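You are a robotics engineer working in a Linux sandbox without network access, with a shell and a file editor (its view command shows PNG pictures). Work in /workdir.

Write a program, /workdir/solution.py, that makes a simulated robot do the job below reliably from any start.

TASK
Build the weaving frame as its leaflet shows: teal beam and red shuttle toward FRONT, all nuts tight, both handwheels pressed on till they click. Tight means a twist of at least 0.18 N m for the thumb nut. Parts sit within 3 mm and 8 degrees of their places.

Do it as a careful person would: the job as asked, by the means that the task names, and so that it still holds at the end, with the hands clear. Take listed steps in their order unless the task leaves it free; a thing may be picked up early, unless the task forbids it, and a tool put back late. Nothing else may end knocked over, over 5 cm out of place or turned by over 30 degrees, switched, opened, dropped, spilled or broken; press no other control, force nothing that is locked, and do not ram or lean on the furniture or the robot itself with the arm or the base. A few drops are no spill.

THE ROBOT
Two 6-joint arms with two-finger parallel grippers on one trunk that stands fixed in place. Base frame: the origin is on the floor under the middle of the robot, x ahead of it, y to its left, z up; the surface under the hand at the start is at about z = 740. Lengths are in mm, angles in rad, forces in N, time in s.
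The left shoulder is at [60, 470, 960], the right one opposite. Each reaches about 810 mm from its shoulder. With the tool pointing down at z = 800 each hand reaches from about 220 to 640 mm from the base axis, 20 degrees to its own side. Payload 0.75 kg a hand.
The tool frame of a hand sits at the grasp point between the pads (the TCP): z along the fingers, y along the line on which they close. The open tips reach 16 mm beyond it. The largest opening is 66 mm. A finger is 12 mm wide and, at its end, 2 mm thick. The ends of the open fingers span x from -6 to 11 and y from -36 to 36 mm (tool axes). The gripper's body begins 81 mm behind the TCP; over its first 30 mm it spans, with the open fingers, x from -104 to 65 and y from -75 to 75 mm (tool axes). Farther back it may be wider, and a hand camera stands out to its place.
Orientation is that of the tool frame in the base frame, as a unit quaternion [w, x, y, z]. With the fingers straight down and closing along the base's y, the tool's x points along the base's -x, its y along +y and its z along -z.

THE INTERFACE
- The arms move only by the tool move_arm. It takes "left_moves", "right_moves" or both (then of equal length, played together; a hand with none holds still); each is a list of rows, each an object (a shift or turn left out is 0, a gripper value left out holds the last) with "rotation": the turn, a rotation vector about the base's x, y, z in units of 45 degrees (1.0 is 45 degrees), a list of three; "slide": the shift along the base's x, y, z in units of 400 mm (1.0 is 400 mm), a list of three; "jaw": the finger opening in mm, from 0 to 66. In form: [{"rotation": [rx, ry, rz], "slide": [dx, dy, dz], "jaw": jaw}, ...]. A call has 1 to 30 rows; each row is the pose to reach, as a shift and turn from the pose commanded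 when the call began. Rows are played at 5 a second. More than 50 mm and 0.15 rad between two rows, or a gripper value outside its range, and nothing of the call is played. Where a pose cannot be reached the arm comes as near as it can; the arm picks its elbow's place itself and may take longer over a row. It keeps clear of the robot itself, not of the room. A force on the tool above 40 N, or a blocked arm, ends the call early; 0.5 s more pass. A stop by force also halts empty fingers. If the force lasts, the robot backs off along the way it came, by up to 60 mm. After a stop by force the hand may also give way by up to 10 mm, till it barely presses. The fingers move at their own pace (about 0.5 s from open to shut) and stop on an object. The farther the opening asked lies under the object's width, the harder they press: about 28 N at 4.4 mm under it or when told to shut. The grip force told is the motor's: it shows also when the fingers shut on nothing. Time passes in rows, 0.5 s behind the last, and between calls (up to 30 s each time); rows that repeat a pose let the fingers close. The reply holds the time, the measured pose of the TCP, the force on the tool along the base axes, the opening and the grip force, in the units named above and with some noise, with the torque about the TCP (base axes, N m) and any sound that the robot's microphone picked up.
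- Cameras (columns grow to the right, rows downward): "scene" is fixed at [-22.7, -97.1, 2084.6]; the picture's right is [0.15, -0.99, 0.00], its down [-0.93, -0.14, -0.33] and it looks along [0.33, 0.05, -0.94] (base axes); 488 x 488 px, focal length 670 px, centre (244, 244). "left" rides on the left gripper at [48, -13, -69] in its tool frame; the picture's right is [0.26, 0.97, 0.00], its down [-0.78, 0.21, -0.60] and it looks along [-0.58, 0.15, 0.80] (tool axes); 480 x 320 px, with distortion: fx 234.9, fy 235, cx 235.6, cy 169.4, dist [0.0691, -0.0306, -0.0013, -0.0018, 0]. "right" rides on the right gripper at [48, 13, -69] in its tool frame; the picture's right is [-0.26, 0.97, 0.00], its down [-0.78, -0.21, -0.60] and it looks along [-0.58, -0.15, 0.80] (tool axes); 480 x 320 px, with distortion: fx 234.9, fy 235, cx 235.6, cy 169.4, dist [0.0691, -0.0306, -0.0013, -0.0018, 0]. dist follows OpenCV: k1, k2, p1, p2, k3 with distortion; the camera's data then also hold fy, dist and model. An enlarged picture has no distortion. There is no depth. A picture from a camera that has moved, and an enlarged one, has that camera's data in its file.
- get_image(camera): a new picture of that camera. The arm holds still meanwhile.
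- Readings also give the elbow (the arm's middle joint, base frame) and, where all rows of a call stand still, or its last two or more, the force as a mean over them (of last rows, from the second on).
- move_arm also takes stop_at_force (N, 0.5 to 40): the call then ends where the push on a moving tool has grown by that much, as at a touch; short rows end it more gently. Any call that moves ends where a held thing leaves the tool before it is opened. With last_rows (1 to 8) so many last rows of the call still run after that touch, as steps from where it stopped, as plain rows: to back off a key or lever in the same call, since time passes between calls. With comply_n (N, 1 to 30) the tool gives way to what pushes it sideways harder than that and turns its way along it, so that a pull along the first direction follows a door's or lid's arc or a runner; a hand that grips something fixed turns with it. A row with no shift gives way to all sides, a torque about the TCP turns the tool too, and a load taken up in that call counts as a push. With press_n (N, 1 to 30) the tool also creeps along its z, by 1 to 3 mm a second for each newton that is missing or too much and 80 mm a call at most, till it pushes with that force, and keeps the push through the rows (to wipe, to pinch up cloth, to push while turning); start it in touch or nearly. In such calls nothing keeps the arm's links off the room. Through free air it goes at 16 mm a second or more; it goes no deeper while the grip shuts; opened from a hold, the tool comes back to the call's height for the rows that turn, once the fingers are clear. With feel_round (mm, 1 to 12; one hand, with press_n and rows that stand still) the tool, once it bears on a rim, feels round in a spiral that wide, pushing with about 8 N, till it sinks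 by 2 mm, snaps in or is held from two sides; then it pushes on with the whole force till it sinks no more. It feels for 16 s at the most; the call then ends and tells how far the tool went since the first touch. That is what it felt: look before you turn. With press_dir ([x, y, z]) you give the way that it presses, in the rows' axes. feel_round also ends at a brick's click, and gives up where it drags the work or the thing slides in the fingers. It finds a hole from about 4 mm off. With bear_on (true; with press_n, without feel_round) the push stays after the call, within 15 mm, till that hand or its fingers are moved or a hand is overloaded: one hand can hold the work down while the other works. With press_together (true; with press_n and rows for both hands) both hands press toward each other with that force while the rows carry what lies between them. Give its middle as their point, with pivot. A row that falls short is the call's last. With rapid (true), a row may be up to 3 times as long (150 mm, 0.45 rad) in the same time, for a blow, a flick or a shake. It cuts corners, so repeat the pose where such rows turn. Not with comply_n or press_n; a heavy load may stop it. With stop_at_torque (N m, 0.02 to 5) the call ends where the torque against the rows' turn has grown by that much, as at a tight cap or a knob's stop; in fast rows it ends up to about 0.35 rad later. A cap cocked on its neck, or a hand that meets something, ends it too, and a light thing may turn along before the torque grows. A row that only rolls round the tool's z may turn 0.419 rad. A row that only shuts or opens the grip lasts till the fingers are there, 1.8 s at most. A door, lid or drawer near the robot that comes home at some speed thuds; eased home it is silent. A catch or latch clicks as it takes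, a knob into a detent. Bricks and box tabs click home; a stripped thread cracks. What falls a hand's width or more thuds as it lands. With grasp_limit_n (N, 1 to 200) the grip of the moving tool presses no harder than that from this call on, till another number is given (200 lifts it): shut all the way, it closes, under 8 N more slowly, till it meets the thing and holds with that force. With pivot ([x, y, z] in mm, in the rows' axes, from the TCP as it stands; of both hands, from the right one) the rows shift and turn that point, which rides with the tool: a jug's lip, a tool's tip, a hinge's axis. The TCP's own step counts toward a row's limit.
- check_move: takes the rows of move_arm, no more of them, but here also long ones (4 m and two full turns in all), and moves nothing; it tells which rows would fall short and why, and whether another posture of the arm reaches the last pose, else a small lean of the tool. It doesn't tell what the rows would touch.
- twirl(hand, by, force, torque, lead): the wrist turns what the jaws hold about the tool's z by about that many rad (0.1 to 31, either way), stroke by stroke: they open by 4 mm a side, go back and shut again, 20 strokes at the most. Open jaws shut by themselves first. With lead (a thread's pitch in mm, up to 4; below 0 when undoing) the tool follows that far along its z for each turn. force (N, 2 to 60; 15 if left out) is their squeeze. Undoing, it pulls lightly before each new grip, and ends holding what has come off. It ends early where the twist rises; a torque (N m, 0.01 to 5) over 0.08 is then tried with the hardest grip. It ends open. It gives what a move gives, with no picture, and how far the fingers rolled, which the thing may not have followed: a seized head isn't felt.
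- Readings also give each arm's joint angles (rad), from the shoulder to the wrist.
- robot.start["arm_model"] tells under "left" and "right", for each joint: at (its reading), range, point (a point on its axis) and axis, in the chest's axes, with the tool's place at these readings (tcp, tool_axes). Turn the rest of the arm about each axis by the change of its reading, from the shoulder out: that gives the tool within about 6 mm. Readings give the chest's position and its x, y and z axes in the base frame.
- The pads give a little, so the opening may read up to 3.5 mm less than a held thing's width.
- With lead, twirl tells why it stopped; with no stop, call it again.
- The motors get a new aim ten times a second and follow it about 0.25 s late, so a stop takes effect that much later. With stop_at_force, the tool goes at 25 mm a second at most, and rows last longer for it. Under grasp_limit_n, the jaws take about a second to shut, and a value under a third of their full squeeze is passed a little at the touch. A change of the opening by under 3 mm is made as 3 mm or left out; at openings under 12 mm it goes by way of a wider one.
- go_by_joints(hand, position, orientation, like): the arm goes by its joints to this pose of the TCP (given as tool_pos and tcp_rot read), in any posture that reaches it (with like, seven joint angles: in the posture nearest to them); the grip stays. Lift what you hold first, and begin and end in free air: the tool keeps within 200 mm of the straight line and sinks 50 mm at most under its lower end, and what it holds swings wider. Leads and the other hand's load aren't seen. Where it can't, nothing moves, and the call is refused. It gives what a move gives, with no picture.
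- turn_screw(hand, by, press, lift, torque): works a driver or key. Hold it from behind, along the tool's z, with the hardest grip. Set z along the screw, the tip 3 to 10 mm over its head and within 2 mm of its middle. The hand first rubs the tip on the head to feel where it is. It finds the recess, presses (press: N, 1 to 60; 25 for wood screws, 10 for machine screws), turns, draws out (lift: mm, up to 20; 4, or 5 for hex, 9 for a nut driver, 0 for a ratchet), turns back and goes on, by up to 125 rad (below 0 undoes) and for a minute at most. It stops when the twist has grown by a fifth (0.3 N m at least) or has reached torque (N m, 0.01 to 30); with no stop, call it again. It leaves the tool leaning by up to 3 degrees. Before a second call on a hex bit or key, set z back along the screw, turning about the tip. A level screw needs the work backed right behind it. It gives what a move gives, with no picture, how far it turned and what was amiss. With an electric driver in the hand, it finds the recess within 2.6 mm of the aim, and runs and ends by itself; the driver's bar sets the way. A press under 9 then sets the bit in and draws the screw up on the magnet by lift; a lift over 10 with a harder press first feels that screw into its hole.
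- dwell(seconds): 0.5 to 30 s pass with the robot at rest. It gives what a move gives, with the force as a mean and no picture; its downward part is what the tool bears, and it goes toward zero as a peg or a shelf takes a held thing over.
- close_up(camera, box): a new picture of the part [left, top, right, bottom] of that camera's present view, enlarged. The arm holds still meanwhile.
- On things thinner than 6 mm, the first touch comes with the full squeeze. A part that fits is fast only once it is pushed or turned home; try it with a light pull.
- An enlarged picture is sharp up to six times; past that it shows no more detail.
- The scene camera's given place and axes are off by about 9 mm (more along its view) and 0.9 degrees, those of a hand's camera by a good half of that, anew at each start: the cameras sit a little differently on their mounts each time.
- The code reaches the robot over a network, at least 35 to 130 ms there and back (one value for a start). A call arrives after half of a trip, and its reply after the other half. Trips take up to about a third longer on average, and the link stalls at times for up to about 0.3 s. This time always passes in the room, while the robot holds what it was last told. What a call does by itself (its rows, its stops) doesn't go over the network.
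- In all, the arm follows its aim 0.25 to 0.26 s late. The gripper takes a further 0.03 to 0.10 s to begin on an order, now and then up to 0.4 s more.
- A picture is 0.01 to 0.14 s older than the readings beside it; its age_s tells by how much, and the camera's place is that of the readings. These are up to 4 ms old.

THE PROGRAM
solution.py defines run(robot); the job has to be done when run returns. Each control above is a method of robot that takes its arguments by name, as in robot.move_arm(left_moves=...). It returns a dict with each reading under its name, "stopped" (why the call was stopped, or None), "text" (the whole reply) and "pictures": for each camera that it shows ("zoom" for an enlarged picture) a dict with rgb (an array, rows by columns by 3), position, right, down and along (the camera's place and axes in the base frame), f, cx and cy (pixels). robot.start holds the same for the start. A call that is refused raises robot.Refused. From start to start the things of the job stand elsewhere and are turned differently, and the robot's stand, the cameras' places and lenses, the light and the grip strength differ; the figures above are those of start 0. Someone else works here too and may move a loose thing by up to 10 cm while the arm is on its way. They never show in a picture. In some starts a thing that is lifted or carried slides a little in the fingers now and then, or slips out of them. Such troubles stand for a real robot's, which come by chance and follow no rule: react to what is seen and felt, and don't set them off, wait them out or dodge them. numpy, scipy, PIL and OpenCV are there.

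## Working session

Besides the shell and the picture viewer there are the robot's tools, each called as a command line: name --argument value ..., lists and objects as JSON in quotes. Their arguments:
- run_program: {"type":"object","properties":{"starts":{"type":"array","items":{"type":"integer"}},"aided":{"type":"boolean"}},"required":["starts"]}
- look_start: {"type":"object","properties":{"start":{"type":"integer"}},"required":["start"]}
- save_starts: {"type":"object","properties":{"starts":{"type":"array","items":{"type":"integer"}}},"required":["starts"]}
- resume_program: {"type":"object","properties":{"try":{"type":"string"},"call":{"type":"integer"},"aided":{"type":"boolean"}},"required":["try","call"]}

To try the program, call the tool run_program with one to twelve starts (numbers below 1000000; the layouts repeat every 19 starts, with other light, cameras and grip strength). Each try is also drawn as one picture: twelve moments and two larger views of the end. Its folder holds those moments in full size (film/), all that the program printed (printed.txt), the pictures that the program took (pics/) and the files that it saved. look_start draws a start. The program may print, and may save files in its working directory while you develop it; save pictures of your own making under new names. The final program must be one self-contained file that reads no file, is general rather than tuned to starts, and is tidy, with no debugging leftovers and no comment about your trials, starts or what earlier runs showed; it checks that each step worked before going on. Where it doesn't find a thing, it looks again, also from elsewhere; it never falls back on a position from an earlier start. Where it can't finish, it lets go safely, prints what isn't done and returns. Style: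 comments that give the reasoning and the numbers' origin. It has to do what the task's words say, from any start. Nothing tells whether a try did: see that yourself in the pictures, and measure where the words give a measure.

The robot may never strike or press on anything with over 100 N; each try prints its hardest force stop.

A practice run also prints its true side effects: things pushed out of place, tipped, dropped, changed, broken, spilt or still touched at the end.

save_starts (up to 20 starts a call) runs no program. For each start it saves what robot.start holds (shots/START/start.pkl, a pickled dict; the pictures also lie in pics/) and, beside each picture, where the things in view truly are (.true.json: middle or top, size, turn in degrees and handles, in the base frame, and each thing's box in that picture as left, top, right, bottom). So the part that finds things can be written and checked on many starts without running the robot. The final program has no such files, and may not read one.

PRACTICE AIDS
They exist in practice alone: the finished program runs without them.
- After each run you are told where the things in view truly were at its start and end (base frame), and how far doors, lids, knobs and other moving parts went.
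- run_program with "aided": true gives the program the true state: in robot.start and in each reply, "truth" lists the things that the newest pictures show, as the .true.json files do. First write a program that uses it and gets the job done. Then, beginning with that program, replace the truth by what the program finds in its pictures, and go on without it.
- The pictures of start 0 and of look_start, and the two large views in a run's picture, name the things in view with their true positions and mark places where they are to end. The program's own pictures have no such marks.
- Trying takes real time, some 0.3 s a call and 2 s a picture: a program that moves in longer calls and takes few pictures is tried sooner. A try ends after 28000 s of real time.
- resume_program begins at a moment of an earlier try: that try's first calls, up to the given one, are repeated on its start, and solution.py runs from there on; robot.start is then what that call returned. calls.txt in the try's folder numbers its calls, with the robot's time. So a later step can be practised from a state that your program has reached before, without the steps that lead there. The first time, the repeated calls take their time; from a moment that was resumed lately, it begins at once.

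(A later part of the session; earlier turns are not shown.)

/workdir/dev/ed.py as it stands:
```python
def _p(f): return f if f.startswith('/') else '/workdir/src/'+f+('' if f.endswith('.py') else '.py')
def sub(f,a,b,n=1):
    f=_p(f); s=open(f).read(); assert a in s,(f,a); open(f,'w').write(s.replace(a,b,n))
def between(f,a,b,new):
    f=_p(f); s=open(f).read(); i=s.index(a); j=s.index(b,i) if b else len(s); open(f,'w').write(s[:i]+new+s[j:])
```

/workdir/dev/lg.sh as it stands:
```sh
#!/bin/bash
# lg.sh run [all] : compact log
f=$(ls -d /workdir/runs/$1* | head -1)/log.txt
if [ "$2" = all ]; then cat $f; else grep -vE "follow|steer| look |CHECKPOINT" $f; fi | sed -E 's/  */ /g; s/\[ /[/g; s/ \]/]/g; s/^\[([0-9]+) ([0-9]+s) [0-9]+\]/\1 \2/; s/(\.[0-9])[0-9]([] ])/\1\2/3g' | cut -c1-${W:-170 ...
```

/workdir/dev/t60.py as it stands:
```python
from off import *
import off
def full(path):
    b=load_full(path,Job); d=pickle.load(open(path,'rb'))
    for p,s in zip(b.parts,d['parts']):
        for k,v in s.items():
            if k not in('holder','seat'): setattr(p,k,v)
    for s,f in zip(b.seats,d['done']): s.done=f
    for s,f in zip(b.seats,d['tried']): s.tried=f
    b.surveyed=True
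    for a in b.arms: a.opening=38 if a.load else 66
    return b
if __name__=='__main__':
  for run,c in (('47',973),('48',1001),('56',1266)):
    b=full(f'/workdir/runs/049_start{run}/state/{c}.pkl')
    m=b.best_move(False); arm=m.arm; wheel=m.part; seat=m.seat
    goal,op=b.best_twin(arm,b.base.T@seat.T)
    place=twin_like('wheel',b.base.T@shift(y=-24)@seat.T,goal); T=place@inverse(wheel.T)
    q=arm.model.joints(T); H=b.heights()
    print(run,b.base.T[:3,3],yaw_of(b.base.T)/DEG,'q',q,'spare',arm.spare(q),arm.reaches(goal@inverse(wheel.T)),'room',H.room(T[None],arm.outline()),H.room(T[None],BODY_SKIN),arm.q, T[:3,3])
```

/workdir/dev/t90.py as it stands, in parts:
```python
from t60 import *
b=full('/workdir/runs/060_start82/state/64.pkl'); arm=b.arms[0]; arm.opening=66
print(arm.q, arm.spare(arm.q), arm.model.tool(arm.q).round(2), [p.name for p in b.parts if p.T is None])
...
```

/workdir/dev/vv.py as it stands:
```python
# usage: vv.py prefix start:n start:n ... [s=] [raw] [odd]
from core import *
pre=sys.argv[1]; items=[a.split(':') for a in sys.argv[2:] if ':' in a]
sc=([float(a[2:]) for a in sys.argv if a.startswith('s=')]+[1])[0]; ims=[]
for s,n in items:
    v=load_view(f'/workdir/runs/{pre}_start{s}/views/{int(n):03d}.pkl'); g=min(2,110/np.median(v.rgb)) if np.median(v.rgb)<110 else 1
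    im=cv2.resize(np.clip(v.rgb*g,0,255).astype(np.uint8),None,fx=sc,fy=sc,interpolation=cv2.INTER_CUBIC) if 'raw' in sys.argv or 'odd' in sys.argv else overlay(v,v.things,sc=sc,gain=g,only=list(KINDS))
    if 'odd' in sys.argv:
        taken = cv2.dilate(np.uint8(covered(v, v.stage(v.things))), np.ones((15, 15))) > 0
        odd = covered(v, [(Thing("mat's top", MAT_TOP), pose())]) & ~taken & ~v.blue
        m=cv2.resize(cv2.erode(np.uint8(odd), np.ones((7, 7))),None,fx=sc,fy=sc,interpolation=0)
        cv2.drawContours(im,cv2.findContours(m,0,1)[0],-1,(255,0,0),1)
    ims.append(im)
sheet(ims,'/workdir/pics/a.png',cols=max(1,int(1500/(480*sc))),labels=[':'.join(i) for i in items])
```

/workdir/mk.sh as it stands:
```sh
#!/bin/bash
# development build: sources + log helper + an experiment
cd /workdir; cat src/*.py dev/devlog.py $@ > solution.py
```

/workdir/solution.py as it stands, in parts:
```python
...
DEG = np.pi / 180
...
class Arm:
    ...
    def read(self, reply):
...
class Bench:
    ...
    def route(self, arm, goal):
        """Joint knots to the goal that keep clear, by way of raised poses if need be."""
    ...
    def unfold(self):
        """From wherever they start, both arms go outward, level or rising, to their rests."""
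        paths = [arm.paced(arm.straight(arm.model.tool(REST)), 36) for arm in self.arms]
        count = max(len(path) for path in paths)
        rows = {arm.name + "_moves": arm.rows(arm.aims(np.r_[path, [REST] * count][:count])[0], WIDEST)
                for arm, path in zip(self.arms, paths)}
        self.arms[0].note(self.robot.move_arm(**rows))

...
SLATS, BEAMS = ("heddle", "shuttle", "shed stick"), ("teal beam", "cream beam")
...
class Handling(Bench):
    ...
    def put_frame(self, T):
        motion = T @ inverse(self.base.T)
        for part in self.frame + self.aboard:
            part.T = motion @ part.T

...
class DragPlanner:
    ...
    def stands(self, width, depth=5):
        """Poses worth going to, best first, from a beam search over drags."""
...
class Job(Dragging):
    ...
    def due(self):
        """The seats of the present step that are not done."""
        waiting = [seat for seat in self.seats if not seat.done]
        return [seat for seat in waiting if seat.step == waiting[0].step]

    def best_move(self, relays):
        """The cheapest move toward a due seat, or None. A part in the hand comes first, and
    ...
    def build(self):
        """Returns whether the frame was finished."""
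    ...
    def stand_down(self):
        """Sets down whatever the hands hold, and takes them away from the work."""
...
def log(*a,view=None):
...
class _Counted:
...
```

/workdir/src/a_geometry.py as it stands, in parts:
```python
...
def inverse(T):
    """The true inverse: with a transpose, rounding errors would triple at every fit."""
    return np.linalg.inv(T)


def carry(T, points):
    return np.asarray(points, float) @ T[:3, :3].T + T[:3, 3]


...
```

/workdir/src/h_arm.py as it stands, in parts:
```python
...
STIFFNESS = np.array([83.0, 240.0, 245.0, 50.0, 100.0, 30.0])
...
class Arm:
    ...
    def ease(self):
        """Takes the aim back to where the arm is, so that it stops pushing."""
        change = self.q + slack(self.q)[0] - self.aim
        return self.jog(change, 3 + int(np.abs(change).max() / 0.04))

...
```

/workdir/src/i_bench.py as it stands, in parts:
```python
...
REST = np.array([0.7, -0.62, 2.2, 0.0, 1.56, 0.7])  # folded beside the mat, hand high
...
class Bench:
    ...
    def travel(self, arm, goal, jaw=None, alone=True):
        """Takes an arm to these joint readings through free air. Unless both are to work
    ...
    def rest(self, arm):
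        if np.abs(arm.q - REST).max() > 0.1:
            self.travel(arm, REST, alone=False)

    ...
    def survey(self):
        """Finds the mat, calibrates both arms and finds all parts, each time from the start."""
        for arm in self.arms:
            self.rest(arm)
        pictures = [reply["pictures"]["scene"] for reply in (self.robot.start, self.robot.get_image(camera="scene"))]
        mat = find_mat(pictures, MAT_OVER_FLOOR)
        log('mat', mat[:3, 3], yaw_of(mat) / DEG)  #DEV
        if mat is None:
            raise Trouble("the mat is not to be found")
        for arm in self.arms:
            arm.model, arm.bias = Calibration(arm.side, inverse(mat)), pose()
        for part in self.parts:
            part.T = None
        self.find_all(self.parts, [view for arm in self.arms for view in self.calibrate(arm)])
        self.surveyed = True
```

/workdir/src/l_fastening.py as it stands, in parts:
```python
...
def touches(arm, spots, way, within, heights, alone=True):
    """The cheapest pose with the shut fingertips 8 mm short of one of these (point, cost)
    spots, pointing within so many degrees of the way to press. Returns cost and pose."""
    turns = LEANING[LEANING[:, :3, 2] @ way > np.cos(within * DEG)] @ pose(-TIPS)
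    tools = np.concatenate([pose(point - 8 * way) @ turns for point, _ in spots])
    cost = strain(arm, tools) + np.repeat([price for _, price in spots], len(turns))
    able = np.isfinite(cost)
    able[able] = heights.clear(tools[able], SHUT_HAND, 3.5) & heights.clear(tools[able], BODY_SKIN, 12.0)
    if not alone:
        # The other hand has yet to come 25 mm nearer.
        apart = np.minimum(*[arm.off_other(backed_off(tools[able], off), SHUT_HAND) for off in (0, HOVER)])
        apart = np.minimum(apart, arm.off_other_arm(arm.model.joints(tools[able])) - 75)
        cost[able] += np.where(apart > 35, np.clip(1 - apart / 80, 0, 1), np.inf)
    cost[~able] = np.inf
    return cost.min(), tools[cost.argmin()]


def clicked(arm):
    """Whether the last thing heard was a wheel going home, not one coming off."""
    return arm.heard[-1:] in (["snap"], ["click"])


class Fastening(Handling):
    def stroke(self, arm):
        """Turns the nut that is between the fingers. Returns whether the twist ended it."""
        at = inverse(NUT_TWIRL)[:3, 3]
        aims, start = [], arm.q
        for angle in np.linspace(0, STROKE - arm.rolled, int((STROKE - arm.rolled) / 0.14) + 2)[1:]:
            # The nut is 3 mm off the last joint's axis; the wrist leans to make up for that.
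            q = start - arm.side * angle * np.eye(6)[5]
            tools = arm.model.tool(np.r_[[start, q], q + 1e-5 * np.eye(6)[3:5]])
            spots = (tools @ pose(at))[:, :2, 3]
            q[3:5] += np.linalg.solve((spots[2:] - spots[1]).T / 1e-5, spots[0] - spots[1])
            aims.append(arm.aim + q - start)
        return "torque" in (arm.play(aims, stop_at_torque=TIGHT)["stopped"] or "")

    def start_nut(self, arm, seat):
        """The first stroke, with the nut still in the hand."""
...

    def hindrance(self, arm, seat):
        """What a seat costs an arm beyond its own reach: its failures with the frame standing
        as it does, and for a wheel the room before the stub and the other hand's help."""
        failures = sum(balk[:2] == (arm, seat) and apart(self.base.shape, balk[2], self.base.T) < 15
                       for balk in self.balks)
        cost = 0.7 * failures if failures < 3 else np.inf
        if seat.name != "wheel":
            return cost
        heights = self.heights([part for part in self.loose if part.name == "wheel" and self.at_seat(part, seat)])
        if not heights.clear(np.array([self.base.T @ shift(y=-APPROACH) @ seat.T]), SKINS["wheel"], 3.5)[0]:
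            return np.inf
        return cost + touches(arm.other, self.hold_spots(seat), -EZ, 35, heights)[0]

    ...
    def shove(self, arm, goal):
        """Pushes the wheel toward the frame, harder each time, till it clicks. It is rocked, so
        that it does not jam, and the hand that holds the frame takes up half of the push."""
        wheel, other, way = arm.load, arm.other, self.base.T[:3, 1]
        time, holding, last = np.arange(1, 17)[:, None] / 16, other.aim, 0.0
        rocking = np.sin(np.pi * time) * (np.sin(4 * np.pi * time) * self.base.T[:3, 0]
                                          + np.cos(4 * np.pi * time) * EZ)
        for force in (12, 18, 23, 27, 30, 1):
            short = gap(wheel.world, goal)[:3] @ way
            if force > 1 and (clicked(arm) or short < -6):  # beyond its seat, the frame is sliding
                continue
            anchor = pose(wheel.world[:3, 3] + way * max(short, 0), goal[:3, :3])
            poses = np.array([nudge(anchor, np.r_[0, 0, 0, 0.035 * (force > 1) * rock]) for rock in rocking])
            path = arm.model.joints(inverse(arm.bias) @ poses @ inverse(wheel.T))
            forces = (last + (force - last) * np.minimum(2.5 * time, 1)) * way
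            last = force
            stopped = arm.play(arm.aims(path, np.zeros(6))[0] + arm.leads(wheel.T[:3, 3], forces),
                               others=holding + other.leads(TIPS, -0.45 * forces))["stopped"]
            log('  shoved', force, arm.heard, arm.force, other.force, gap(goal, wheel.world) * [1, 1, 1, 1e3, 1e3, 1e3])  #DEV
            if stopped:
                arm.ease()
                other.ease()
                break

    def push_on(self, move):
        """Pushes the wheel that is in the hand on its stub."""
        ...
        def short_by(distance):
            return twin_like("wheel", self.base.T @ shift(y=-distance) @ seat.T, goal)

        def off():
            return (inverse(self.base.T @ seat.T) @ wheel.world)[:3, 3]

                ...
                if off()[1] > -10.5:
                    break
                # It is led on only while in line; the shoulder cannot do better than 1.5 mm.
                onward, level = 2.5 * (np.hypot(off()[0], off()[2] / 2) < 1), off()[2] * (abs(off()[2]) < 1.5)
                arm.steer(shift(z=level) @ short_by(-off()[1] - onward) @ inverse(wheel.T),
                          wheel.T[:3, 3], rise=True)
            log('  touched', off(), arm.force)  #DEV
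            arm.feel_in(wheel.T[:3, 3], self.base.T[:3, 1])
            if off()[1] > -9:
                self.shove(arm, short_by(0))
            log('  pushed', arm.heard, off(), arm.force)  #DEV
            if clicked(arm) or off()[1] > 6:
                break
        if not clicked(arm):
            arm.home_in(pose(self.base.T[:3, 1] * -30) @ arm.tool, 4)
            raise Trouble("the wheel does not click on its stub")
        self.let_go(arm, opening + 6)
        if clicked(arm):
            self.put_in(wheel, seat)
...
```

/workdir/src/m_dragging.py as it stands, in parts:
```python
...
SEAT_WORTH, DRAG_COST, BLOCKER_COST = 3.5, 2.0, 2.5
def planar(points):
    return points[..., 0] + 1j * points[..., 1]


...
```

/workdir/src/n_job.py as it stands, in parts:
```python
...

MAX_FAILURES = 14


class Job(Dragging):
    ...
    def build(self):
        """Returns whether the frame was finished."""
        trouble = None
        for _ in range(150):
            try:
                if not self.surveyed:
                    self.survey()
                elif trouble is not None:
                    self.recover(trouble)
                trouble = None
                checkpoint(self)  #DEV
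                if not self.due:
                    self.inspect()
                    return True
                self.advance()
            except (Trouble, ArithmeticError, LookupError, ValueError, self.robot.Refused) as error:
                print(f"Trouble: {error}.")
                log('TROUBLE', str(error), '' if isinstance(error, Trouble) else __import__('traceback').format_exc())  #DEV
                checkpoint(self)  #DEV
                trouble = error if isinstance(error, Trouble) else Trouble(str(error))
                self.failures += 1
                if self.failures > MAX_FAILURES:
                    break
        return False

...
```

```bash
cd /workdir && sed -n '1,78p;96,215p' src/m_dragging.py
```

```text
# ======================================================================================
# Sliding the frame. Some seats lie beyond either arm, the far nuts nearly always, so a
# hand takes the frame by a side and draws it over the mat. Here places on the mat are
# complex numbers, and a pose is a place and a heading of length one.
# ======================================================================================

HANDLES = [-98.0, -46.5, -15.5, 15.5, 46.5, 98.0]  # places along a side
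GYRATION = 125.0  # the lever of the base's friction against turning
GRIP_LEVER = 40.0  # the grip holds 0.6 N m and the frame drags with 9 N; two thirds are used
STRIDE, STRIDES = 10.0, 14
LEAD = 25.0  # the arm is soft: its aim has to be so far ahead before the frame follows
WRIST_REACH = 585.0  # from the shoulder, with the elbow still well bent
FOOTPRINT = np.array([115 + 86j, -115 + 86j, -115 - 97j, 115 - 97j])  # the wheels included
# What a seat that comes within reach is worth, and what it costs to get there.
SEAT_WORTH, DRAG_COST, BLOCKER_COST = 3.5, 2.0, 2.5


def planar(points):
    return points[..., 0] + 1j * points[..., 1]


def spatial(places):
    return np.stack([places.real, places.imag, 0 * places.real], -1)


def drag_path(handle, way, share):
    """The base's poses, from its own frame, as a handle draws it with its middle going one
    way and the grip bearing that share of its torque: friction's limit is an ellipsoid."""
    rate = 0.0
    for _ in range(4):
        torque = share * GRIP_LEVER * np.hypot(1, GYRATION * rate)
        rate = ((handle.conjugate() * way).imag + torque) / GYRATION ** 2 + 1e-9
    headings = np.exp(1j * rate * STRIDE * np.arange(STRIDES + 1) / abs(way + 1j * rate * handle))
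    return way * (headings - 1) / (1j * rate), headings


class Stand:
    """A pose of the frame, the drags that lead to it and the loose parts that are in their way."""

    def __init__(self, place, heading, legs, blockers):
        self.place, self.heading, self.legs, self.blockers = place, heading, legs, blockers
        self.T = flat(place.real, place.imag, 0, np.angle(heading))
        self.score = self.serves = None


class DragPlanner:
    def __init__(self, bench, stuck):
        """stuck: the loose parts that cannot be cleared away."""
        self.bench, self.to_base = bench, inverse(bench.base.T)
        self.shoulders = np.array([arm.shoulder for arm in bench.arms])
        self.bare = bench.heights(bench.parts)
        self.framed = bench.heights(bench.loose)
        lying = [part for part in bench.loose if part.holder is None and part not in bench.aboard]
        self.movable = [part for part in lying if part.name in PARKING and part not in stuck]
        fixed = [solid.corners for solid in SHAPES["mat"].solids[1:]]
        fixed += [carry(part.T, part.shape.corners) for part in lying if part not in self.movable]
        movable = [carry(part.T, part.shape.corners) for part in self.movable]
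        # Each obstacle is a few points, marked with a bit: the first for all that is fixed.
        self.points, self.bits = [], []
        for bit, outline in [(1, c) for c in fixed] + [(2 << k, c) for k, c in enumerate(movable)]:
            box_corners = cv2.boxPoints(cv2.minAreaRect(outline[:, :2].astype(np.float32)))
            ring = planar(np.r_[box_corners, box_corners[:1]])
            for a, b in zip(ring, ring[1:]):
                some = np.linspace(a, b, 2 + int(abs(b - a) / (60 if bit == 1 else 25)))[1:]
                self.points += list(some)
                self.bits += [bit] * len(some)
        self.points, self.bits = np.array(self.points), np.array(self.bits + [1] * 3)
        self._list_drags()
        self.seats = [(seat, self._ways_to(seat)) for seat in bench.seats if seat.part is None]

    def wrists(self, tools):
        """For tool poses in the room: the wrists' places on the base, and how far over the
        mat from a shoulder they may be."""
        points = backed_off(tools, HOVER)[:, :3, 3] - HAND * tools[:, :3, 2]
        rise = points[:, 2] - self.shoulders[0, 2]
        return planar(carry(self.to_base, points)), np.sqrt(WRIST_REACH ** 2 - rise ** 2)

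        self.paths, self.grips, self.reaches = np.array(paths), np.array(wrists), np.array(reaches)
        self.spots = np.array(spots)

    def _ways_to(self, seat):
        """For each arm: the wrist's places, reaches and costs with which it can serve a seat."""
        bench, grasps = self.bench, GRASPS[seat.name]
        stance = bench.base.T @ seat.last_held
        tools = stance @ grasps.twins @ grasps.poses[:, None]
        setting = holds(None, seat.name, [stance], self.framed, seat.grasps)[0]
        setting += 1.5 * (1 + tools[..., 2, 2])
        parts = [part for part in bench.loose if part.name == seat.name]
        ways = []
        for arm in bench.arms:
            taking = np.full(len(tools), MOVE_COST if seat.name in PARKING else np.inf)
            for part in parts:
                if part.holder is None:
                    taking = np.minimum(taking, holds(arm, seat.name, [part.T], self.bare)[0].min(1))
                elif part.holder is arm:
                    taking[part.grasp] = 0
            cost = (setting + taking[:, None]).ravel()
            order = np.argsort(cost)[:np.isfinite(cost).sum()]
            wrist, reach = self.wrists(tools.reshape(-1, 4, 4)[order])
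            _, first = np.unique(np.round(wrist / 20), return_index=True)
            ways.append((wrist[first], reach[first], cost[order][first]))
        return ways

    def judge(self, places, headings):
        """For poses of the frame: the worth of the seats that can be served there, in their
        order, less a little for how far off the next is; and whether any can be served."""
        worth, count = np.zeros((2, len(places)))
        going = np.ones(len(places), bool)
        shoulders = (planar(self.shoulders)[:, None] - places) / headings
        for _, group in itertools.groupby(self.seats, lambda pair: pair[0].step):
            shorts = []
            for seat, ways in group:
                gain, short = np.zeros(len(places)), np.full(len(places), 400.0)
                for own, other, (wrist, reach, cost) in zip(shoulders, shoulders[::-1], ways):
                    beyond = np.abs(own[:, None] - wrist) - reach
                    if seat.name == "wheel":  # the other hand, leaning, reaches 100 mm farther
                        spot = 15.5 * np.sign(seat.T[0, 3]) + STUD_Y * 1j
                        beyond = np.maximum(beyond, np.abs(other - spot)[:, None] - WRIST_REACH - 70)
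                    gains = np.maximum(SEAT_WORTH - cost + beyond.clip(-30) / -60, 0.5) * (beyond < 0)
                    gain = np.maximum(gain, gains.max(1, initial=0))
                    short = np.minimum(short, beyond.min(1, initial=400))
                worth += gain * going
                count += (short < 0) * going
                shorts.append(np.maximum(short, 0))
            worth -= np.sum(shorts, 0) / 50 * going
            going &= np.max(shorts, 0) == 0
        return worth, count > 0

    def clearances(self, places, headings):
        """How far the frame stays from each obstacle point and each bound, at these poses."""
        points = (self.points - places[..., None]) * headings[..., None].conj()
        points = np.maximum.reduce([points.real - FOOTPRINT[0].real, FOOTPRINT[2].real - points.real,
                                    points.imag - FOOTPRINT[0].imag, FOOTPRINT[2].imag - points.imag])
        corners = (places[..., None] + headings[..., None] * FOOTPRINT).real
        studs = (places[..., None] + headings[..., None] * planar(np.array(CORNERS))).real
        # The arms' plate, the leaflet, and the mat's edges, which the studs must not pass.
        plate = self.bench.arms[0].model.stand()[0, 3] + PLATE_FRONT
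        bounds = [corners.min(-1) - plate, LEAFLET - corners.max(-1), MAT_HALF[0] + 12 - np.abs(studs).max(-1)]
        return np.concatenate([points, np.stack(bounds, -1)], -1)

    def follow_on(self, stand):
        """The poses that one more drag leads to: places, headings, blockers, drags, strides."""
        places = stand.place + stand.heading * self.paths[:, 0]
        headings = stand.heading * self.paths[:, 1]
        able = np.zeros(places.shape, bool)
        for arm, shoulder in zip(self.bench.arms, planar(self.shoulders)):
            apart_ = np.abs(((shoulder - places) / headings)[..., None] - self.grips[:, None])
            within = np.logical_and.accumulate(apart_ < self.reaches[:, None], 1).any(2)
            able |= within & (arm.load is None)
        # With the tool upright, the plate keeps a hand's aim some 235 mm ahead of the robot.
        hands = places + headings * self.spots[:, None]
        aims = spatial(hands + LEAD / STRIDE * np.diff(hands, prepend=hands[:, :1]))
        able &= carry(inverse(self.bench.arms[0].model.stand()), aims)[..., 0] > 235
        # The frame keeps 12 mm from everything, or at least comes no nearer than it is.
        least = np.minimum(self.clearances(np.array(stand.place), np.array(stand.heading)) - 0.5, 12)
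        bits = np.ones(places.shape, int)
        bits[able] = np.bitwise_or.reduce(self.bits * (self.clearances(places[able], headings[able]) < least), -1)
        bits[:, 0] = stand.blockers
        bits = np.bitwise_or.accumulate(bits, 1)
        drags, strides = np.nonzero((bits & 1 == 0) & (np.arange(STRIDES + 1) > 2))
        return places[drags, strides], headings[drags, strides], bits[drags, strides], drags, strides

    def stands(self, width, depth=5):
        """Poses worth going to, best first, from a beam search over drags."""
        base = self.bench.base.T
        front = [Stand(planar(base[:3, 3]), np.exp(1j * yaw_of(base)), [], 0)]
        worth, serves = self.judge(np.array([front[0].place]), np.array([front[0].heading]))
        front[0].score, front[0].serves = worth[0], serves[0]
        found = list(front)
        for level in range(1, depth + 1) if len(self.paths) else ():
            ends = [self.follow_on(stand) for stand in front]
            if not ends:
                break
            parents = np.repeat(np.arange(len(front)), [len(end[0]) for end in ends])
            places, headings, bits, drags, strides = (np.concatenate(c) for c in zip(*ends))
            cost = DRAG_COST * level + 0.02 * strides + BLOCKER_COST * sum(
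                bits >> k & 1 for k in range(1, len(self.movable) + 1))
            order = thinned(places, headings, cost, 8.0)
            worth, serves = self.judge(places[order], headings[order])
            score, before, front = worth - cost[order], front, []
            picks = thinned(places[order], headings[order], -score, 25.0)[:width]
            for k, value, good in zip(order[picks], score[picks], serves[picks]):
                parent = before[parents[k]]
                front.append(Stand(places[k], headings[k],
                                   parent.legs + [(parent, drags[k], strides[k])], bits[k]))
                front[-1].score, front[-1].serves = value, good
            found += front
        return sorted((stand for stand in found if stand.serves), key=lambda stand: -stand.score)

    def track(self, leg):
        """The base's poses along a drag."""
        stand, drag, strides = leg
        return stand.T @ np.array([flat(p.real, p.imag, 0, np.angle(h))
                                   for p, h in self.paths[drag].T[:strides + 1]])

    def grip_for(self, leg, heights):
        """The best arm, grasp (in the base's frame) and opening for a drag, or None."""
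```

```bash
cd /workdir/dev && cat > /tmp/x.py <<'E'
from ed import *
sub('l_fastening','''def clicked(arm):''','''def softness(offset):
    """How far the waist's spring lets a hand give way, in mm for each N of a push along the
    base's y. offset: from the shoulder to the hand in the base's axes, as x + iy."""
    return np.abs(offset.real) * np.abs(offset) / STIFFNESS[0] / 1000


def clicked(arm):''')
sub('l_fastening','''class Fastening(Handling):
''','''class Fastening(Handling):
    def __init__(self, robot):
        super().__init__(robot)
        # The robot takes an arm for blocked once its aim leads by some 90 mm, and most wheels
        # go home at 18 N. That limits how soft an arm may be toward a wheel's seat.
        self.softest = 4.3

''')
sub('l_fastening','''    def hindrance(self, arm, seat):
        """What a seat costs an arm beyond its own reach: its failures with the frame standing
        as it does, and for a wheel the room before the stub and the other hand's help."""
''','''    def softness(self, arm, seat):
        return softness(complex(*(seat.T[:3, 3] - carry(inverse(self.base.T), arm.shoulder))[:2]))

    def hindrance(self, arm, seat):
        """What a seat costs an arm beyond its own reach: its failures with the frame standing as
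        it does, and for a wheel its softness, the room before the stub and the other hand's help."""
''')
sub('l_fastening','''            return cost
        heights =''','''            return cost
        if self.softness(arm, seat) > self.softest:
            return np.inf
        cost += 0.5 * max(self.softness(arm, seat) - 3, 0)
        heights =''')
sub('l_fastening','''        that it does not jam, and the hand that holds the frame takes up half of the push."""''',
'''        that it does not jam, and the hand that holds the frame takes up half of the push.
        Returns whether the robot let it finish."""''')
sub('l_fastening','''                other.ease()
                break
''','''                other.ease()
                return False
        return True
''')
sub('l_fastening','''            if off()[1] > -9:
                self.shove(arm, short_by(0))
''','''            if off()[1] > -9 and not self.shove(arm, short_by(0)):
                self.softest = max(0.85 * self.softness(arm, seat), 2.6)
                break
''')
sub('m_dragging','''                    beyond = np.abs(own[:, None] - wrist) - reach
''','''                    beyond, soft = np.abs(own[:, None] - wrist) - reach, 0
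''')
sub('m_dragging','''                    gains = np.maximum(SEAT_WORTH - cost + beyond.clip(-30) / -60, 0.5) * (beyond < 0)
''','''                        soft = softness(planar(seat.T[:3, 3]) - own)[:, None]
                        beyond = np.maximum(beyond, 80 * (soft + 0.15 - self.bench.softest))
                    gains = SEAT_WORTH - cost + beyond.clip(-30) / -60 - 0.5 * np.maximum(soft - 3, 0)
                    gains = np.maximum(gains, 0.5) * (beyond < 0)
''')
sub('n_job','''MAX_FAILURES = 14
''','''PATIENCE = 12  # so many steps may fail with no further part getting done
''')
sub('n_job','''        trouble = None
        for _ in range(150):
''','''        trouble, most_done, patience = None, 0, PATIENCE
        for _ in range(200):
''')
sub('n_job','''                if self.failures > MAX_FAILURES:
                    break
''','''                done = sum(seat.done for seat in self.seats)
                most_done, patience = max(most_done, done), PATIENCE if done > most_done else patience - 1
                if patience == 0:
                    break
''')
sub('i_bench','''        for arm in self.arms:
            self.rest(arm)
        pictures''','''        for arm in self.arms:
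            self.travel(arm, REST) if np.abs(arm.q - REST).max() > 0.1 else None
        pictures''') if 0 else None
E
PYTHONPATH=. python /tmp/x.py; W=170 ./lg.sh 060_start86 all | grep -B4 -A2 'force on\|above 40\|force exceeded\|stopped in row.*forc' | head -12; for s in 77 87; do echo == $s; W=150 ./lg.sh 060_start$s all| grep -B4 'no free way' ; done; echo == 81;  W=170 ./lg.sh 060_start81 all| grep -B5 'held up'
```

```text
1103 1861s steer [1.33 2.09 -3.5 7.2 -8.7 -0.8] [3.9 -7.2 -1.5 3.8 -6.0 0.9] [0.2 -0.6 1.3]
1104 1862s steer [0.51 0.52 -1.0 1.6 -7.0 4.1] [3.4 -9.5 -1.1 3.8 -5.2 -3.9] [-0.9 -0.1 1.8]
1105 1862s reached [-0.65 -0.75 -0.1]
1106 1864s gripped 9.9 6
1107 1865s >> 'stopped in row 3 (right hand): the force on the tool passed its limit at 40 N (the readings are from after the stop); the commanded pose is now the measure
1107 1865s follow right 5 [-0.79 -0.28 32.8 -2.8 4.4 1.9] [-0.5 0.1 1.3]
1108 1865s #174 look right True [-0.6 -0. -0.3 -1. -1.9 0.4] 3 0.54
== 77
77 164s lagging [1.29 -2.08 6.0 -12.7 -13.3 -5.9] [0.9 0.7 1.4 -0.9 0.6 -1.5]
78 166s follow left 5 [1.19 -1.89 4.8 -12.1 -12.6 -5.4] [1.4 -0.8 -3.5]
79 166s #26 look left True [-0.1 0.1 -0.1 -0.6 0.7 -0.2] 0 0.65
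79 166s measure side 1 tries 0 0.84 [-0.08 1.0 0.2 -0.9 -3.3 2.9]
79 166s TROUBLE no free way for the left arm 
== 87
904 1373s SEATED? wheel True 0.27 [0.04 0.0 -0.0 -0.0 -0.1 -7.8]
904 1373s CHECKPOINT 904
904 1373s PLAN [(-80, 1, 64)] [] 11.54
905 1380s follow right 15 [-0.5 1.98 1.07 -2.0 -0.0 5.7] [2.1 0.6 0.8]
905 1380s TROUBLE no free way for the left arm 
== 81
316 438s #61 look right True [0.5 0.3 -0.1 -0.5 5. 1.3] 2 0.65
316 438s measure nut 1 tries 0 0.79 [0.23 -0.1 -0.4 1.1 -0.7 -0.0]
317 440s >> 'stopped in row 5 (right hand): the held thing left the tool; the commanded pose is now the measured one' stopped in row 5 (right hand): the held thing left t
317 440s follow right 24 [-20.36 -361.25 -61.8 -8.6 -1.2 -1167.7] [-3.1 -6.3 0.6]
317 440s travel [0.42 0.6 -1.35 0.2 0.5 -1.0]
317 440s TROUBLE the right arm was held up on its way 
```

```bash
cd /workdir/dev && W=150 ./lg.sh 060_start86 | awk '$1>=1090 && $1<=1150' | grep -vE 'odd|base' | head -20; W=150 ./lg.sh 060_start77 all | awk '$1>=64 && $1<=92' | grep -vE 'steer|CHECK|odd' | head -20; python vv.py 060 86:173 86:174 s=1.2
```

```text
1093 1836s lowered -0.53 of 0.0 owed 0.68 [-0.1 0.6 0.5 1.4 4.5 -1.3] [0.4 -1.7 1.8]
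1096 1839s SEATED? heddle [[0.8, 0.18, 0.17, 0.26]]
1096 1839s MOVE shuttle right 2.93 to [-30. 0.] lean [0. 0. -1.]
1097 1845s lagging [4.09 -2.92 2.5 -10.3 8.2 -3.7] [0.7 -0.6 2.2 -0.0 1.5 0.7]
1101 1858s measure shuttle 1 tries 0 0.9 [0.3 0.03 0.58 -1.4 -7.4 -1.6]
1105 1862s reached [-0.65 -0.75 -0.1]
1106 1864s gripped 9.9 6
1107 1865s >> 'stopped in row 3 (right hand): the force on the tool passed its limit at 40 N (the readings are from after the stop); the commanded pos
1108 1865s measure shuttle 1 tries 0 0.79 [0.1 -0.59 -1.9 -26.0 0.1 3.8]
1110 1873s lagging [5.12 -0.24 3.4 11.7 5.6 -3.8] [0.9 0.7 1.0 -0.0 1.3 0.5]
1111 1875s watch 44 [2.58]
1114 1881s measure shuttle 1 tries 0 0.76 [1.94 1.3 0.1 -7.5 17.5 -1.3]
1114 1881s peck 0 height 34.15 True [3.02 -0.1 -34.1 23.5 -13.3 1.7]
1125 1892s lowered 15.57 of 15.5 owed 1.72 [-1.3 -0.8 -15.5 -6.5 -6.0 1.2] [-0.7 -1.1 1.0]
1127 1892s measure shuttle 1 tries 2 0.72 [-0.61 0.2 -0.5 -0.0 -0.0 -0.7]
1127 1892s peck 1 height 15.77 False [-1.74 -0.3 -15.7 -6.5 -6.6 -0.8]
1133 1898s lowered 5.46 of 7.5 owed 0 [1.54 0.9 -5.4 -0.5 -10.7 2.1] [-2.9 -2.8 1.1]
1135 1898s measure shuttle 1 tries 1 0.73 [-0.83 0.3 0.2 -0.7 1.7 -0.6]
1135 1898s peck 2 height 5.78 False [-1.94 0.0 -5.7 -1.0 -11.0 2.2]
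1143 1906s lowered 0.65 of 0.0 owed 5.8 [0.31 -0.4 -0.6 9.0 -6.4 -0.2] [-6.1 -6.3 7.2]
64 152s follow left 27 [1.01 -0.74 1.8 -3.6 1.9 2.2] [-1. 1.4 0.8]
65 152s #25 look left True [0.4 0.4 0.4 -2. 0.6 -0.3] 2 0.72
65 152s measure side 1 tries 0 0.96 [-0.99 0.1 1.2 -8.7 12.5 0.1]
66 154s follow left 5 [1.07 -0.85 1.0 -9.2 -6.6 9.3] [-2. 2.3 2.1]
70 157s reached [2.71 1.02 -0.3]
71 158s follow left 5 [-1.95 0.13 -2.0 4.2 5.1 -4.1] [-1.1 1.5 1.5]
75 161s reached [1.38 1.23 -0.0]
76 162s gripped 19.4 20
77 164s lagging [1.29 -2.08 6.0 -12.7 -13.3 -5.9] [0.9 0.7 1.4 -0.9 0.6 -1.5]
78 166s follow left 5 [1.19 -1.89 4.8 -12.1 -12.6 -5.4] [1.4 -0.8 -3.5]
79 166s #26 look left True [-0.1 0.1 -0.1 -0.6 0.7 -0.2] 0 0.65
79 166s measure side 1 tries 0 0.84 [-0.08 1.0 0.2 -0.9 -3.3 2.9]
79 166s TROUBLE no free way for the left arm 
83 180s lagging [-2.31 3.43 -6.9 -16.9 -14.2 -21.4] [0.7 -0.5 2.1 -0. 1.5 0.7]
84 181s follow left 48 [-2.31 3.4 -6.45 -16.8 -14.5 -22.3] [1.5 -0.3 0.8]
85 186s follow right 18 [-1.08 0.85 -1.1 5.7 0.2 -3.5] [-6.4 -4.7 -0.2]
86 186s #27 look right True [-0.4 0.2 -0.6 -2.5 -0.7 0.6] 2 1.01
86 186s frame 1.1 [-0.29 -0.04 0.0 2.3 -6.3 1.6]
86 186s measure base 1 tries 0 1.1 [0.05 0.04 0.0 -0.0 -0.0 -1.1]
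86 186s MOVE side left 3.82 to [0. 70.] lean [-0.71 0. -0.7]
```

View /workdir/pics/a.png

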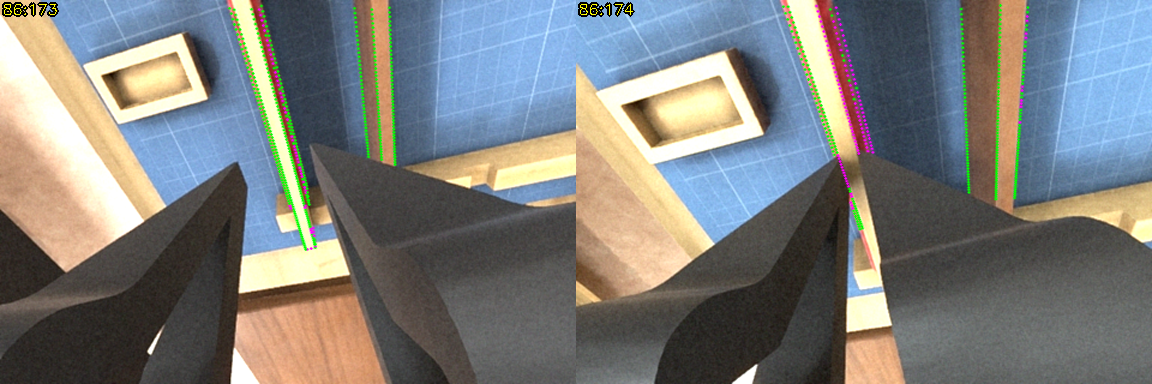

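```bash
cd /workdir && cat > dev/e44.py <<'E'
def run(robot):
    job = Job(_Counted(robot)); _LOG['bench'] = job
    job.seats = [s for s in job.seats if s.name == 'side' or s.name in SLATS]
    plain = job.insert; offs = itertools.cycle([3, -3, 5, -5, 0, 2.2, -2.2])
    for _ in range(int(abs(robot.start['left_tool_pos'][0]) * 10) % 7): next(offs)
    def insert(move):
        off = next(offs) if move.part.name in SLATS else 0
        _LOG['inject'] = np.r_[off * job.base.T[:3, 1], 0, 0, 0]; log('INJECT', off)
        return plain(move)
    job.insert = insert
    job.unfold()
    print(job.build())
    job.stand_down()
E
./mk.sh dev/e44.py && python -c "import ast;ast.parse(open('solution.py').read())" && cd dev && cat > t93.py <<'E'
from t60 import *
import time
b=full('/workdir/runs/060_start82/state/64.pkl'); arm=b.arms[0]; arm.opening=66
print(len(b.route(arm,REST)))
for s,c in (('87',904),):
    b=full(f'/workdir/runs/060_start{s}/state/{c}.pkl'); t=time.time()
    p=DragPlanner(b,()); 
    for st in p.stands(30)[:4]:
        old=b.base.T; b.put_frame(st.T); print(st.place,np.angle(st.heading)/DEG,len(st.legs),st.score,[round(b.softness(a,b.due[0]),1) for a in b.arms], b.best_move(False) is not None); b.put_frame(old)
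    print(time.time()-t)
E
python t93.py
```

```text
2
(-93.56562849077717+0.5273548415446427j) 92.88918635568812 1 9.969661018177863 [np.float64(3.2), np.float64(3.9)] False
(-107.42808013375583+24.050131006025712j) 91.81138850184915 1 9.899536773270999 [np.float64(2.9), np.float64(4.2)] False
(-105.3066643343102+27.78459145039794j) 88.98984097937665 1 9.820886089183578 [np.float64(2.7), np.float64(4.3)] False
(-68.87224360250582+11.364291333509385j) 97.45448354679418 1 9.685830788505378 [np.float64(3.3), np.float64(3.8)] False
2.71201491355896
```

run_program --starts '[76,77,83,84,87,82]'

```text
start 76: the program ran to its end; ended at 585 s after 417 calls; force stops 0; side effects: none; picture: runs/061_start76/film.png
truly, at the start (base frame, mm): frame base middle [515.0, -30.0, 790.0], turned -90.0 degrees; frame side middle [520.0, 125.0, 771.0], turned -91.0 degrees; frame side middle [520.0, 187.0, 771.0], turned -89.0 degrees; teal cloth beam middle [507.0, -282.0, 771.0], turned 0.0 degrees; cream warp beam middle [573.0, -282.0, 771.0], turned 0.0 degrees; bearing cap middle [462.0, 250.0, 760.0], turned 6.0 degrees; bearing cap middle [563.0, 340.0, 754.0], turned 9.0 degrees; bearing cap middle [549.0, 87.0, 756.0], turned -85.0 degrees; bearing cap middle [611.0, 277.0, 760.0], turned 0.0 degrees; heddle middle [628.0, -275.0, 796.0], turned -90.0 degrees; shed stick middle [452.0, -275.0, 773.0], turned -90.0 degrees; red stick shuttle middle [405.0, -275.0, 773.0], turned -90.0 degrees; handwheel middle [346.0, -180.0, 772.0], turned -161.0 degrees; handwheel middle [346.0, -250.0, 772.0], turned -161.0 degrees; thumb nut middle [355.0, 240.0, 757.0], turned -90.0 degrees; thumb nut middle [355.0, 178.0, 757.0], turned -90.0 degrees
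truly, at the end (base frame, mm): frame base middle [517.0, -81.0, 790.0], turned -87.0 degrees; frame side middle [513.0, -10.0, 787.0], turned -88.0 degrees; frame side middle [519.0, -152.0, 787.0], turned -87.0 degrees; teal cloth beam middle [507.0, -282.0, 771.0], turned 0.0 degrees; cream warp beam middle [573.0, -282.0, 771.0], turned 0.0 degrees; bearing cap middle [462.0, 250.0, 760.0], turned 6.0 degrees; bearing cap middle [563.0, 340.0, 754.0], turned 9.0 degrees; bearing cap middle [549.0, 87.0, 756.0], turned -85.0 degrees; bearing cap middle [611.0, 277.0, 760.0], turned 0.0 degrees; heddle middle [516.0, -80.0, 816.0], turned -87.0 degrees; shed stick middle [546.0, -81.0, 806.0], turned -87.0 degrees; red stick shuttle middle [486.0, -82.0, 806.0], turned 93.0 degrees; handwheel middle [346.0, -180.0, 773.0], turned 134.0 degrees; handwheel middle [346.0, -250.0, 773.0], turned 134.0 degrees; thumb nut middle [355.0, 240.0, 757.0], turned -90.0 degrees; thumb nut middle [355.0, 178.0, 757.0], turned -90.0 degrees
True

start 77: the program ran to its end; ended at 629 s after 436 calls; force stops 0; side effects: none; picture: runs/061_start77/film.png
truly, at the start (base frame, mm): frame base middle [534.0, -102.0, 790.0], turned 5.0 degrees; frame side middle [520.0, 75.0, 771.0], turned -91.0 degrees; frame side middle [520.0, 137.0, 771.0], turned -89.0 degrees; teal cloth beam middle [507.0, -332.0, 771.0], turned 0.0 degrees; cream warp beam middle [573.0, -332.0, 771.0], turned 0.0 degrees; bearing cap middle [380.0, 290.0, 754.0], turned 29.0 degrees; bearing cap middle [510.0, 196.0, 760.0], turned -24.0 degrees; bearing cap middle [585.0, 289.0, 751.0], turned 166.0 degrees; bearing cap middle [648.0, 196.0, 755.0], turned 75.0 degrees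; heddle middle [628.0, -325.0, 796.0], turned -90.0 degrees; shed stick middle [452.0, -325.0, 773.0], turned -90.0 degrees; red stick shuttle middle [405.0, -325.0, 773.0], turned -90.0 degrees; handwheel middle [346.0, -230.0, 772.0], turned -161.0 degrees; handwheel middle [346.0, -300.0, 772.0], turned -161.0 degrees; thumb nut middle [355.0, 190.0, 757.0], turned -90.0 degrees; thumb nut middle [355.0, 128.0, 757.0], turned -90.0 degrees
truly, at the end (base frame, mm): frame base middle [493.0, -53.0, 790.0], turned 15.0 degrees; frame side middle [425.0, -72.0, 787.0], turned -165.0 degrees; frame side middle [562.0, -36.0, 787.0], turned -165.0 degrees; teal cloth beam middle [507.0, -332.0, 771.0], turned 0.0 degrees; cream warp beam middle [573.0, -332.0, 771.0], turned 0.0 degrees; bearing cap middle [380.0, 290.0, 754.0], turned 29.0 degrees; bearing cap middle [510.0, 196.0, 760.0], turned -24.0 degrees; bearing cap middle [585.0, 289.0, 751.0], turned 166.0 degrees; bearing cap middle [649.0, 196.0, 754.0], turned 75.0 degrees; heddle middle [494.0, -53.0, 816.0], turned -165.0 degrees; shed stick middle [485.0, -25.0, 806.0], turned -165.0 degrees; red stick shuttle middle [501.0, -83.0, 806.0], turned 15.0 degrees; handwheel middle [346.0, -230.0, 773.0], turned 124.0 degrees; handwheel middle [346.0, -300.0, 773.0], turned 122.0 degrees; thumb nut middle [355.0, 190.0, 757.0], turned -90.0 degrees; thumb nut middle [355.0, 128.0, 757.0], turned -90.0 degrees
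Trouble: no free way for the left arm.
True

start 83: the program ran to its end; ended at 620 s after 441 calls; force stops 0; side effects: none; picture: runs/061_start83/film.png
truly, at the start (base frame, mm): frame base middle [453.0, 2.0, 790.0], turned 92.0 degrees; frame side middle [470.0, 175.0, 771.0], turned -91.0 degrees; frame side middle [453.0, 220.0, 771.0], turned 93.0 degrees; teal cloth beam middle [457.0, -232.0, 771.0], turned 0.0 degrees; cream warp beam middle [523.0, -232.0, 771.0], turned 0.0 degrees; bearing cap middle [304.0, 348.0, 756.0], turned 74.0 degrees; bearing cap middle [518.0, 275.0, 756.0], turned 96.0 degrees; bearing cap middle [586.0, 300.0, 760.0], turned 32.0 degrees; heddle middle [578.0, -225.0, 796.0], turned -90.0 degrees; shed stick middle [402.0, -225.0, 773.0], turned -90.0 degrees; red stick shuttle middle [355.0, -225.0, 773.0], turned -90.0 degrees; handwheel middle [296.0, -130.0, 772.0], turned -161.0 degrees; handwheel middle [296.0, -200.0, 772.0], turned -161.0 degrees; thumb nut middle [305.0, 290.0, 757.0], turned -90.0 degrees; thumb nut middle [301.0, 243.0, 757.0], turned 120.0 degrees; thumb nut middle [305.0, 166.0, 757.0], turned -90.0 degrees
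truly, at the end (base frame, mm): frame base middle [453.0, 2.0, 790.0], turned 92.0 degrees; frame side middle [451.0, 73.0, 787.0], turned -88.0 degrees; frame side middle [454.0, -69.0, 787.0], turned 91.0 degrees; teal cloth beam middle [457.0, -231.0, 771.0], turned 0.0 degrees; cream warp beam middle [523.0, -231.0, 771.0], turned 0.0 degrees; bearing cap middle [304.0, 348.0, 756.0], turned 74.0 degrees; bearing cap middle [426.0, 367.0, 759.0], turned 104.0 degrees; bearing cap middle [518.0, 275.0, 756.0], turned 96.0 degrees; bearing cap middle [587.0, 300.0, 760.0], turned 31.0 degrees; heddle middle [453.0, 1.0, 816.0], turned -89.0 degrees; shed stick middle [422.0, 3.0, 806.0], turned 91.0 degrees; red stick shuttle middle [482.0, 4.0, 806.0], turned 91.0 degrees; handwheel middle [296.0, -130.0, 772.0], turned -161.0 degrees; handwheel middle [296.0, -200.0, 772.0], turned -161.0 degrees; thumb nut middle [305.0, 290.0, 757.0], turned -90.0 degrees; thumb nut middle [301.0, 243.0, 757.0], turned 120.0 degrees
Trouble: the heddle does not sit in its place.
True

start 84: the program ran to its end; ended at 494 s after 333 calls; force stops 0; side effects: none; picture: runs/061_start84/film.png
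truly, at the start (base frame, mm): frame base middle [415.0, 20.0, 790.0], turned -90.0 degrees; frame side middle [420.0, 175.0, 771.0], turned -91.0 degrees; frame side middle [420.0, 237.0, 771.0], turned -89.0 degrees; teal cloth beam middle [407.0, -232.0, 771.0], turned 0.0 degrees; cream warp beam middle [473.0, -232.0, 771.0], turned 0.0 degrees; bearing cap middle [320.0, 298.0, 760.0], turned -103.0 degrees; bearing cap middle [505.0, 404.0, 750.0], turned 76.0 degrees; bearing cap middle [397.0, 361.0, 760.0], turned 168.0 degrees; bearing cap middle [523.0, 290.0, 759.0], turned -51.0 degrees; heddle middle [528.0, -225.0, 796.0], turned -90.0 degrees; shed stick middle [352.0, -225.0, 773.0], turned -90.0 degrees; red stick shuttle middle [305.0, -225.0, 773.0], turned -90.0 degrees; handwheel middle [246.0, -130.0, 772.0], turned -161.0 degrees; handwheel middle [246.0, -200.0, 772.0], turned -161.0 degrees; thumb nut middle [255.0, 290.0, 757.0], turned -90.0 degrees; thumb nut middle [255.0, 228.0, 757.0], turned -90.0 degrees
truly, at the end (base frame, mm): frame base middle [415.0, 20.0, 790.0], turned -90.0 degrees; frame side middle [416.0, 90.0, 787.0], turned -90.0 degrees; frame side middle [415.0, -50.0, 787.0], turned 90.0 degrees; teal cloth beam middle [407.0, -231.0, 771.0], turned 0.0 degrees; cream warp beam middle [473.0, -231.0, 771.0], turned 0.0 degrees; bearing cap middle [320.0, 299.0, 760.0], turned -103.0 degrees; bearing cap middle [505.0, 404.0, 750.0], turned 76.0 degrees; bearing cap middle [397.0, 361.0, 760.0], turned 168.0 degrees; bearing cap middle [523.0, 290.0, 759.0], turned -50.0 degrees; heddle middle [416.0, 20.0, 816.0], turned -90.0 degrees; shed stick middle [445.0, 19.0, 806.0], turned 90.0 degrees; red stick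 shuttle middle [386.0, 19.0, 806.0], turned 90.0 degrees; handwheel middle [246.0, -130.0, 772.0], turned -161.0 degrees; handwheel middle [246.0, -200.0, 772.0], turned -161.0 degrees; thumb nut middle [255.0, 290.0, 757.0], turned -90.0 degrees; thumb nut middle [255.0, 228.0, 757.0], turned -90.0 degrees
True

start 87: the program ran to its end; ended at 2060 s after 1196 calls; force stops 0; side effects: none; picture: runs/061_start87/film.png
truly, at the start (base frame, mm): frame base middle [515.0, -30.0, 790.0], turned -90.0 degrees; frame side middle [520.0, 125.0, 771.0], turned -91.0 degrees; frame side middle [520.0, 187.0, 771.0], turned -89.0 degrees; teal cloth beam middle [507.0, -282.0, 771.0], turned 0.0 degrees; cream warp beam middle [573.0, -282.0, 771.0], turned 0.0 degrees; bearing cap middle [352.0, 298.0, 756.0], turned -8.0 degrees; bearing cap middle [574.0, 360.0, 747.0], turned 66.0 degrees; bearing cap middle [437.0, 269.0, 760.0], turned -178.0 degrees; bearing cap middle [637.0, 263.0, 759.0], turned -175.0 degrees; heddle middle [628.0, -275.0, 796.0], turned -90.0 degrees; shed stick middle [452.0, -275.0, 773.0], turned -90.0 degrees; red stick shuttle middle [405.0, -275.0, 773.0], turned -90.0 degrees; handwheel middle [346.0, -180.0, 772.0], turned -161.0 degrees; handwheel middle [346.0, -250.0, 772.0], turned -161.0 degrees; thumb nut middle [355.0, 240.0, 757.0], turned -90.0 degrees; thumb nut middle [355.0, 178.0, 757.0], turned -90.0 degrees
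truly, at the end (base frame, mm): frame base middle [476.0, -60.0, 790.0], turned -103.0 degrees; frame side middle [493.0, 7.0, 787.0], turned -103.0 degrees; frame side middle [461.0, -129.0, 787.0], turned -103.0 degrees; teal cloth beam middle [507.0, -282.0, 771.0], turned 0.0 degrees; cream warp beam middle [573.0, -282.0, 771.0], turned 0.0 degrees; bearing cap middle [352.0, 298.0, 756.0], turned -8.0 degrees; bearing cap middle [574.0, 360.0, 747.0], turned 66.0 degrees; bearing cap middle [436.0, 269.0, 760.0], turned -178.0 degrees; bearing cap middle [637.0, 264.0, 759.0], turned -175.0 degrees; heddle middle [477.0, -61.0, 816.0], turned -103.0 degrees; shed stick middle [501.0, -88.0, 800.0], turned 77.0 degrees; red stick shuttle middle [448.0, -55.0, 806.0], turned 77.0 degrees; handwheel middle [346.0, -180.0, 773.0], turned 157.0 degrees; handwheel middle [346.0, -250.0, 773.0], turned 159.0 degrees; thumb nut middle [355.0, 240.0, 757.0], turned -90.0 degrees; thumb nut middle [355.0, 178.0, 757.0], turned -90.0 degrees
Trouble: the right arm was held up on its way.
Trouble: the fingers did not get round the base.
Trouble: the shed stick does not show in the hand.
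Trouble: the shed stick does not sit in its place.
Trouble: the fingers shut to 0.0 mm on the shed stick.
Trouble: not to be found: shed stick.
Trouble: the shed stick is not where it was.
Trouble: no way to bring the shed stick to its place.
Trouble: no way to bring the shed stick to its place.
Trouble: no way to bring the shed stick to its place.
Trouble: the fingers shut to 0.0 mm on the shed stick.
Trouble: the fingers shut to 0.0 mm on the shed stick.
Trouble: no way to bring the shed stick to its place.
Trouble: the shed stick is not where it was.
Trouble: not to be found: shed stick.
False

start 82: the program ran to its end; ended at 821 s after 597 calls; force stops 0; side effects: none; picture: runs/061_start82/film.png
truly, at the start (base frame, mm): frame base middle [515.0, -80.0, 790.0], turned -90.0 degrees; frame side middle [505.0, 43.0, 771.0], turned -84.0 degrees; frame side middle [520.0, 137.0, 771.0], turned -89.0 degrees; teal cloth beam middle [507.0, -332.0, 771.0], turned 0.0 degrees; cream warp beam middle [573.0, -332.0, 771.0], turned 0.0 degrees; bearing cap middle [358.0, 299.0, 747.0], turned 88.0 degrees; bearing cap middle [504.0, 223.0, 756.0], turned -86.0 degrees; bearing cap middle [490.0, 306.0, 750.0], turned 115.0 degrees; bearing cap middle [611.0, 227.0, 760.0], turned 0.0 degrees; heddle middle [628.0, -325.0, 796.0], turned -90.0 degrees; shed stick middle [452.0, -325.0, 773.0], turned -90.0 degrees; red stick shuttle middle [405.0, -325.0, 773.0], turned -90.0 degrees; handwheel middle [346.0, -230.0, 772.0], turned -161.0 degrees; handwheel middle [346.0, -300.0, 772.0], turned -161.0 degrees; thumb nut middle [364.0, 197.0, 757.0], turned -123.0 degrees; thumb nut middle [355.0, 128.0, 757.0], turned -90.0 degrees
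truly, at the end (base frame, mm): frame base middle [515.0, -83.0, 790.0], turned -90.0 degrees; frame side middle [514.0, -154.0, 787.0], turned -90.0 degrees; frame side middle [515.0, -13.0, 787.0], turned -91.0 degrees; teal cloth beam middle [507.0, -332.0, 771.0], turned 0.0 degrees; cream warp beam middle [573.0, -332.0, 771.0], turned 0.0 degrees; bearing cap middle [358.0, 299.0, 747.0], turned 88.0 degrees; bearing cap middle [504.0, 223.0, 756.0], turned -86.0 degrees; bearing cap middle [490.0, 306.0, 750.0], turned 115.0 degrees; bearing cap middle [611.0, 227.0, 760.0], turned 0.0 degrees; heddle middle [515.0, -83.0, 816.0], turned -91.0 degrees; shed stick middle [545.0, -85.0, 806.0], turned -91.0 degrees; red stick shuttle middle [485.0, -83.0, 806.0], turned -91.0 degrees; handwheel middle [346.0, -230.0, 772.0], turned -161.0 degrees; handwheel middle [346.0, -300.0, 772.0], turned -161.0 degrees; thumb nut middle [364.0, 197.0, 757.0], turned -124.0 degrees; thumb nut middle [355.0, 128.0, 757.0], turned -90.0 degrees
Trouble: the shuttle does not show in the hand.
True
```

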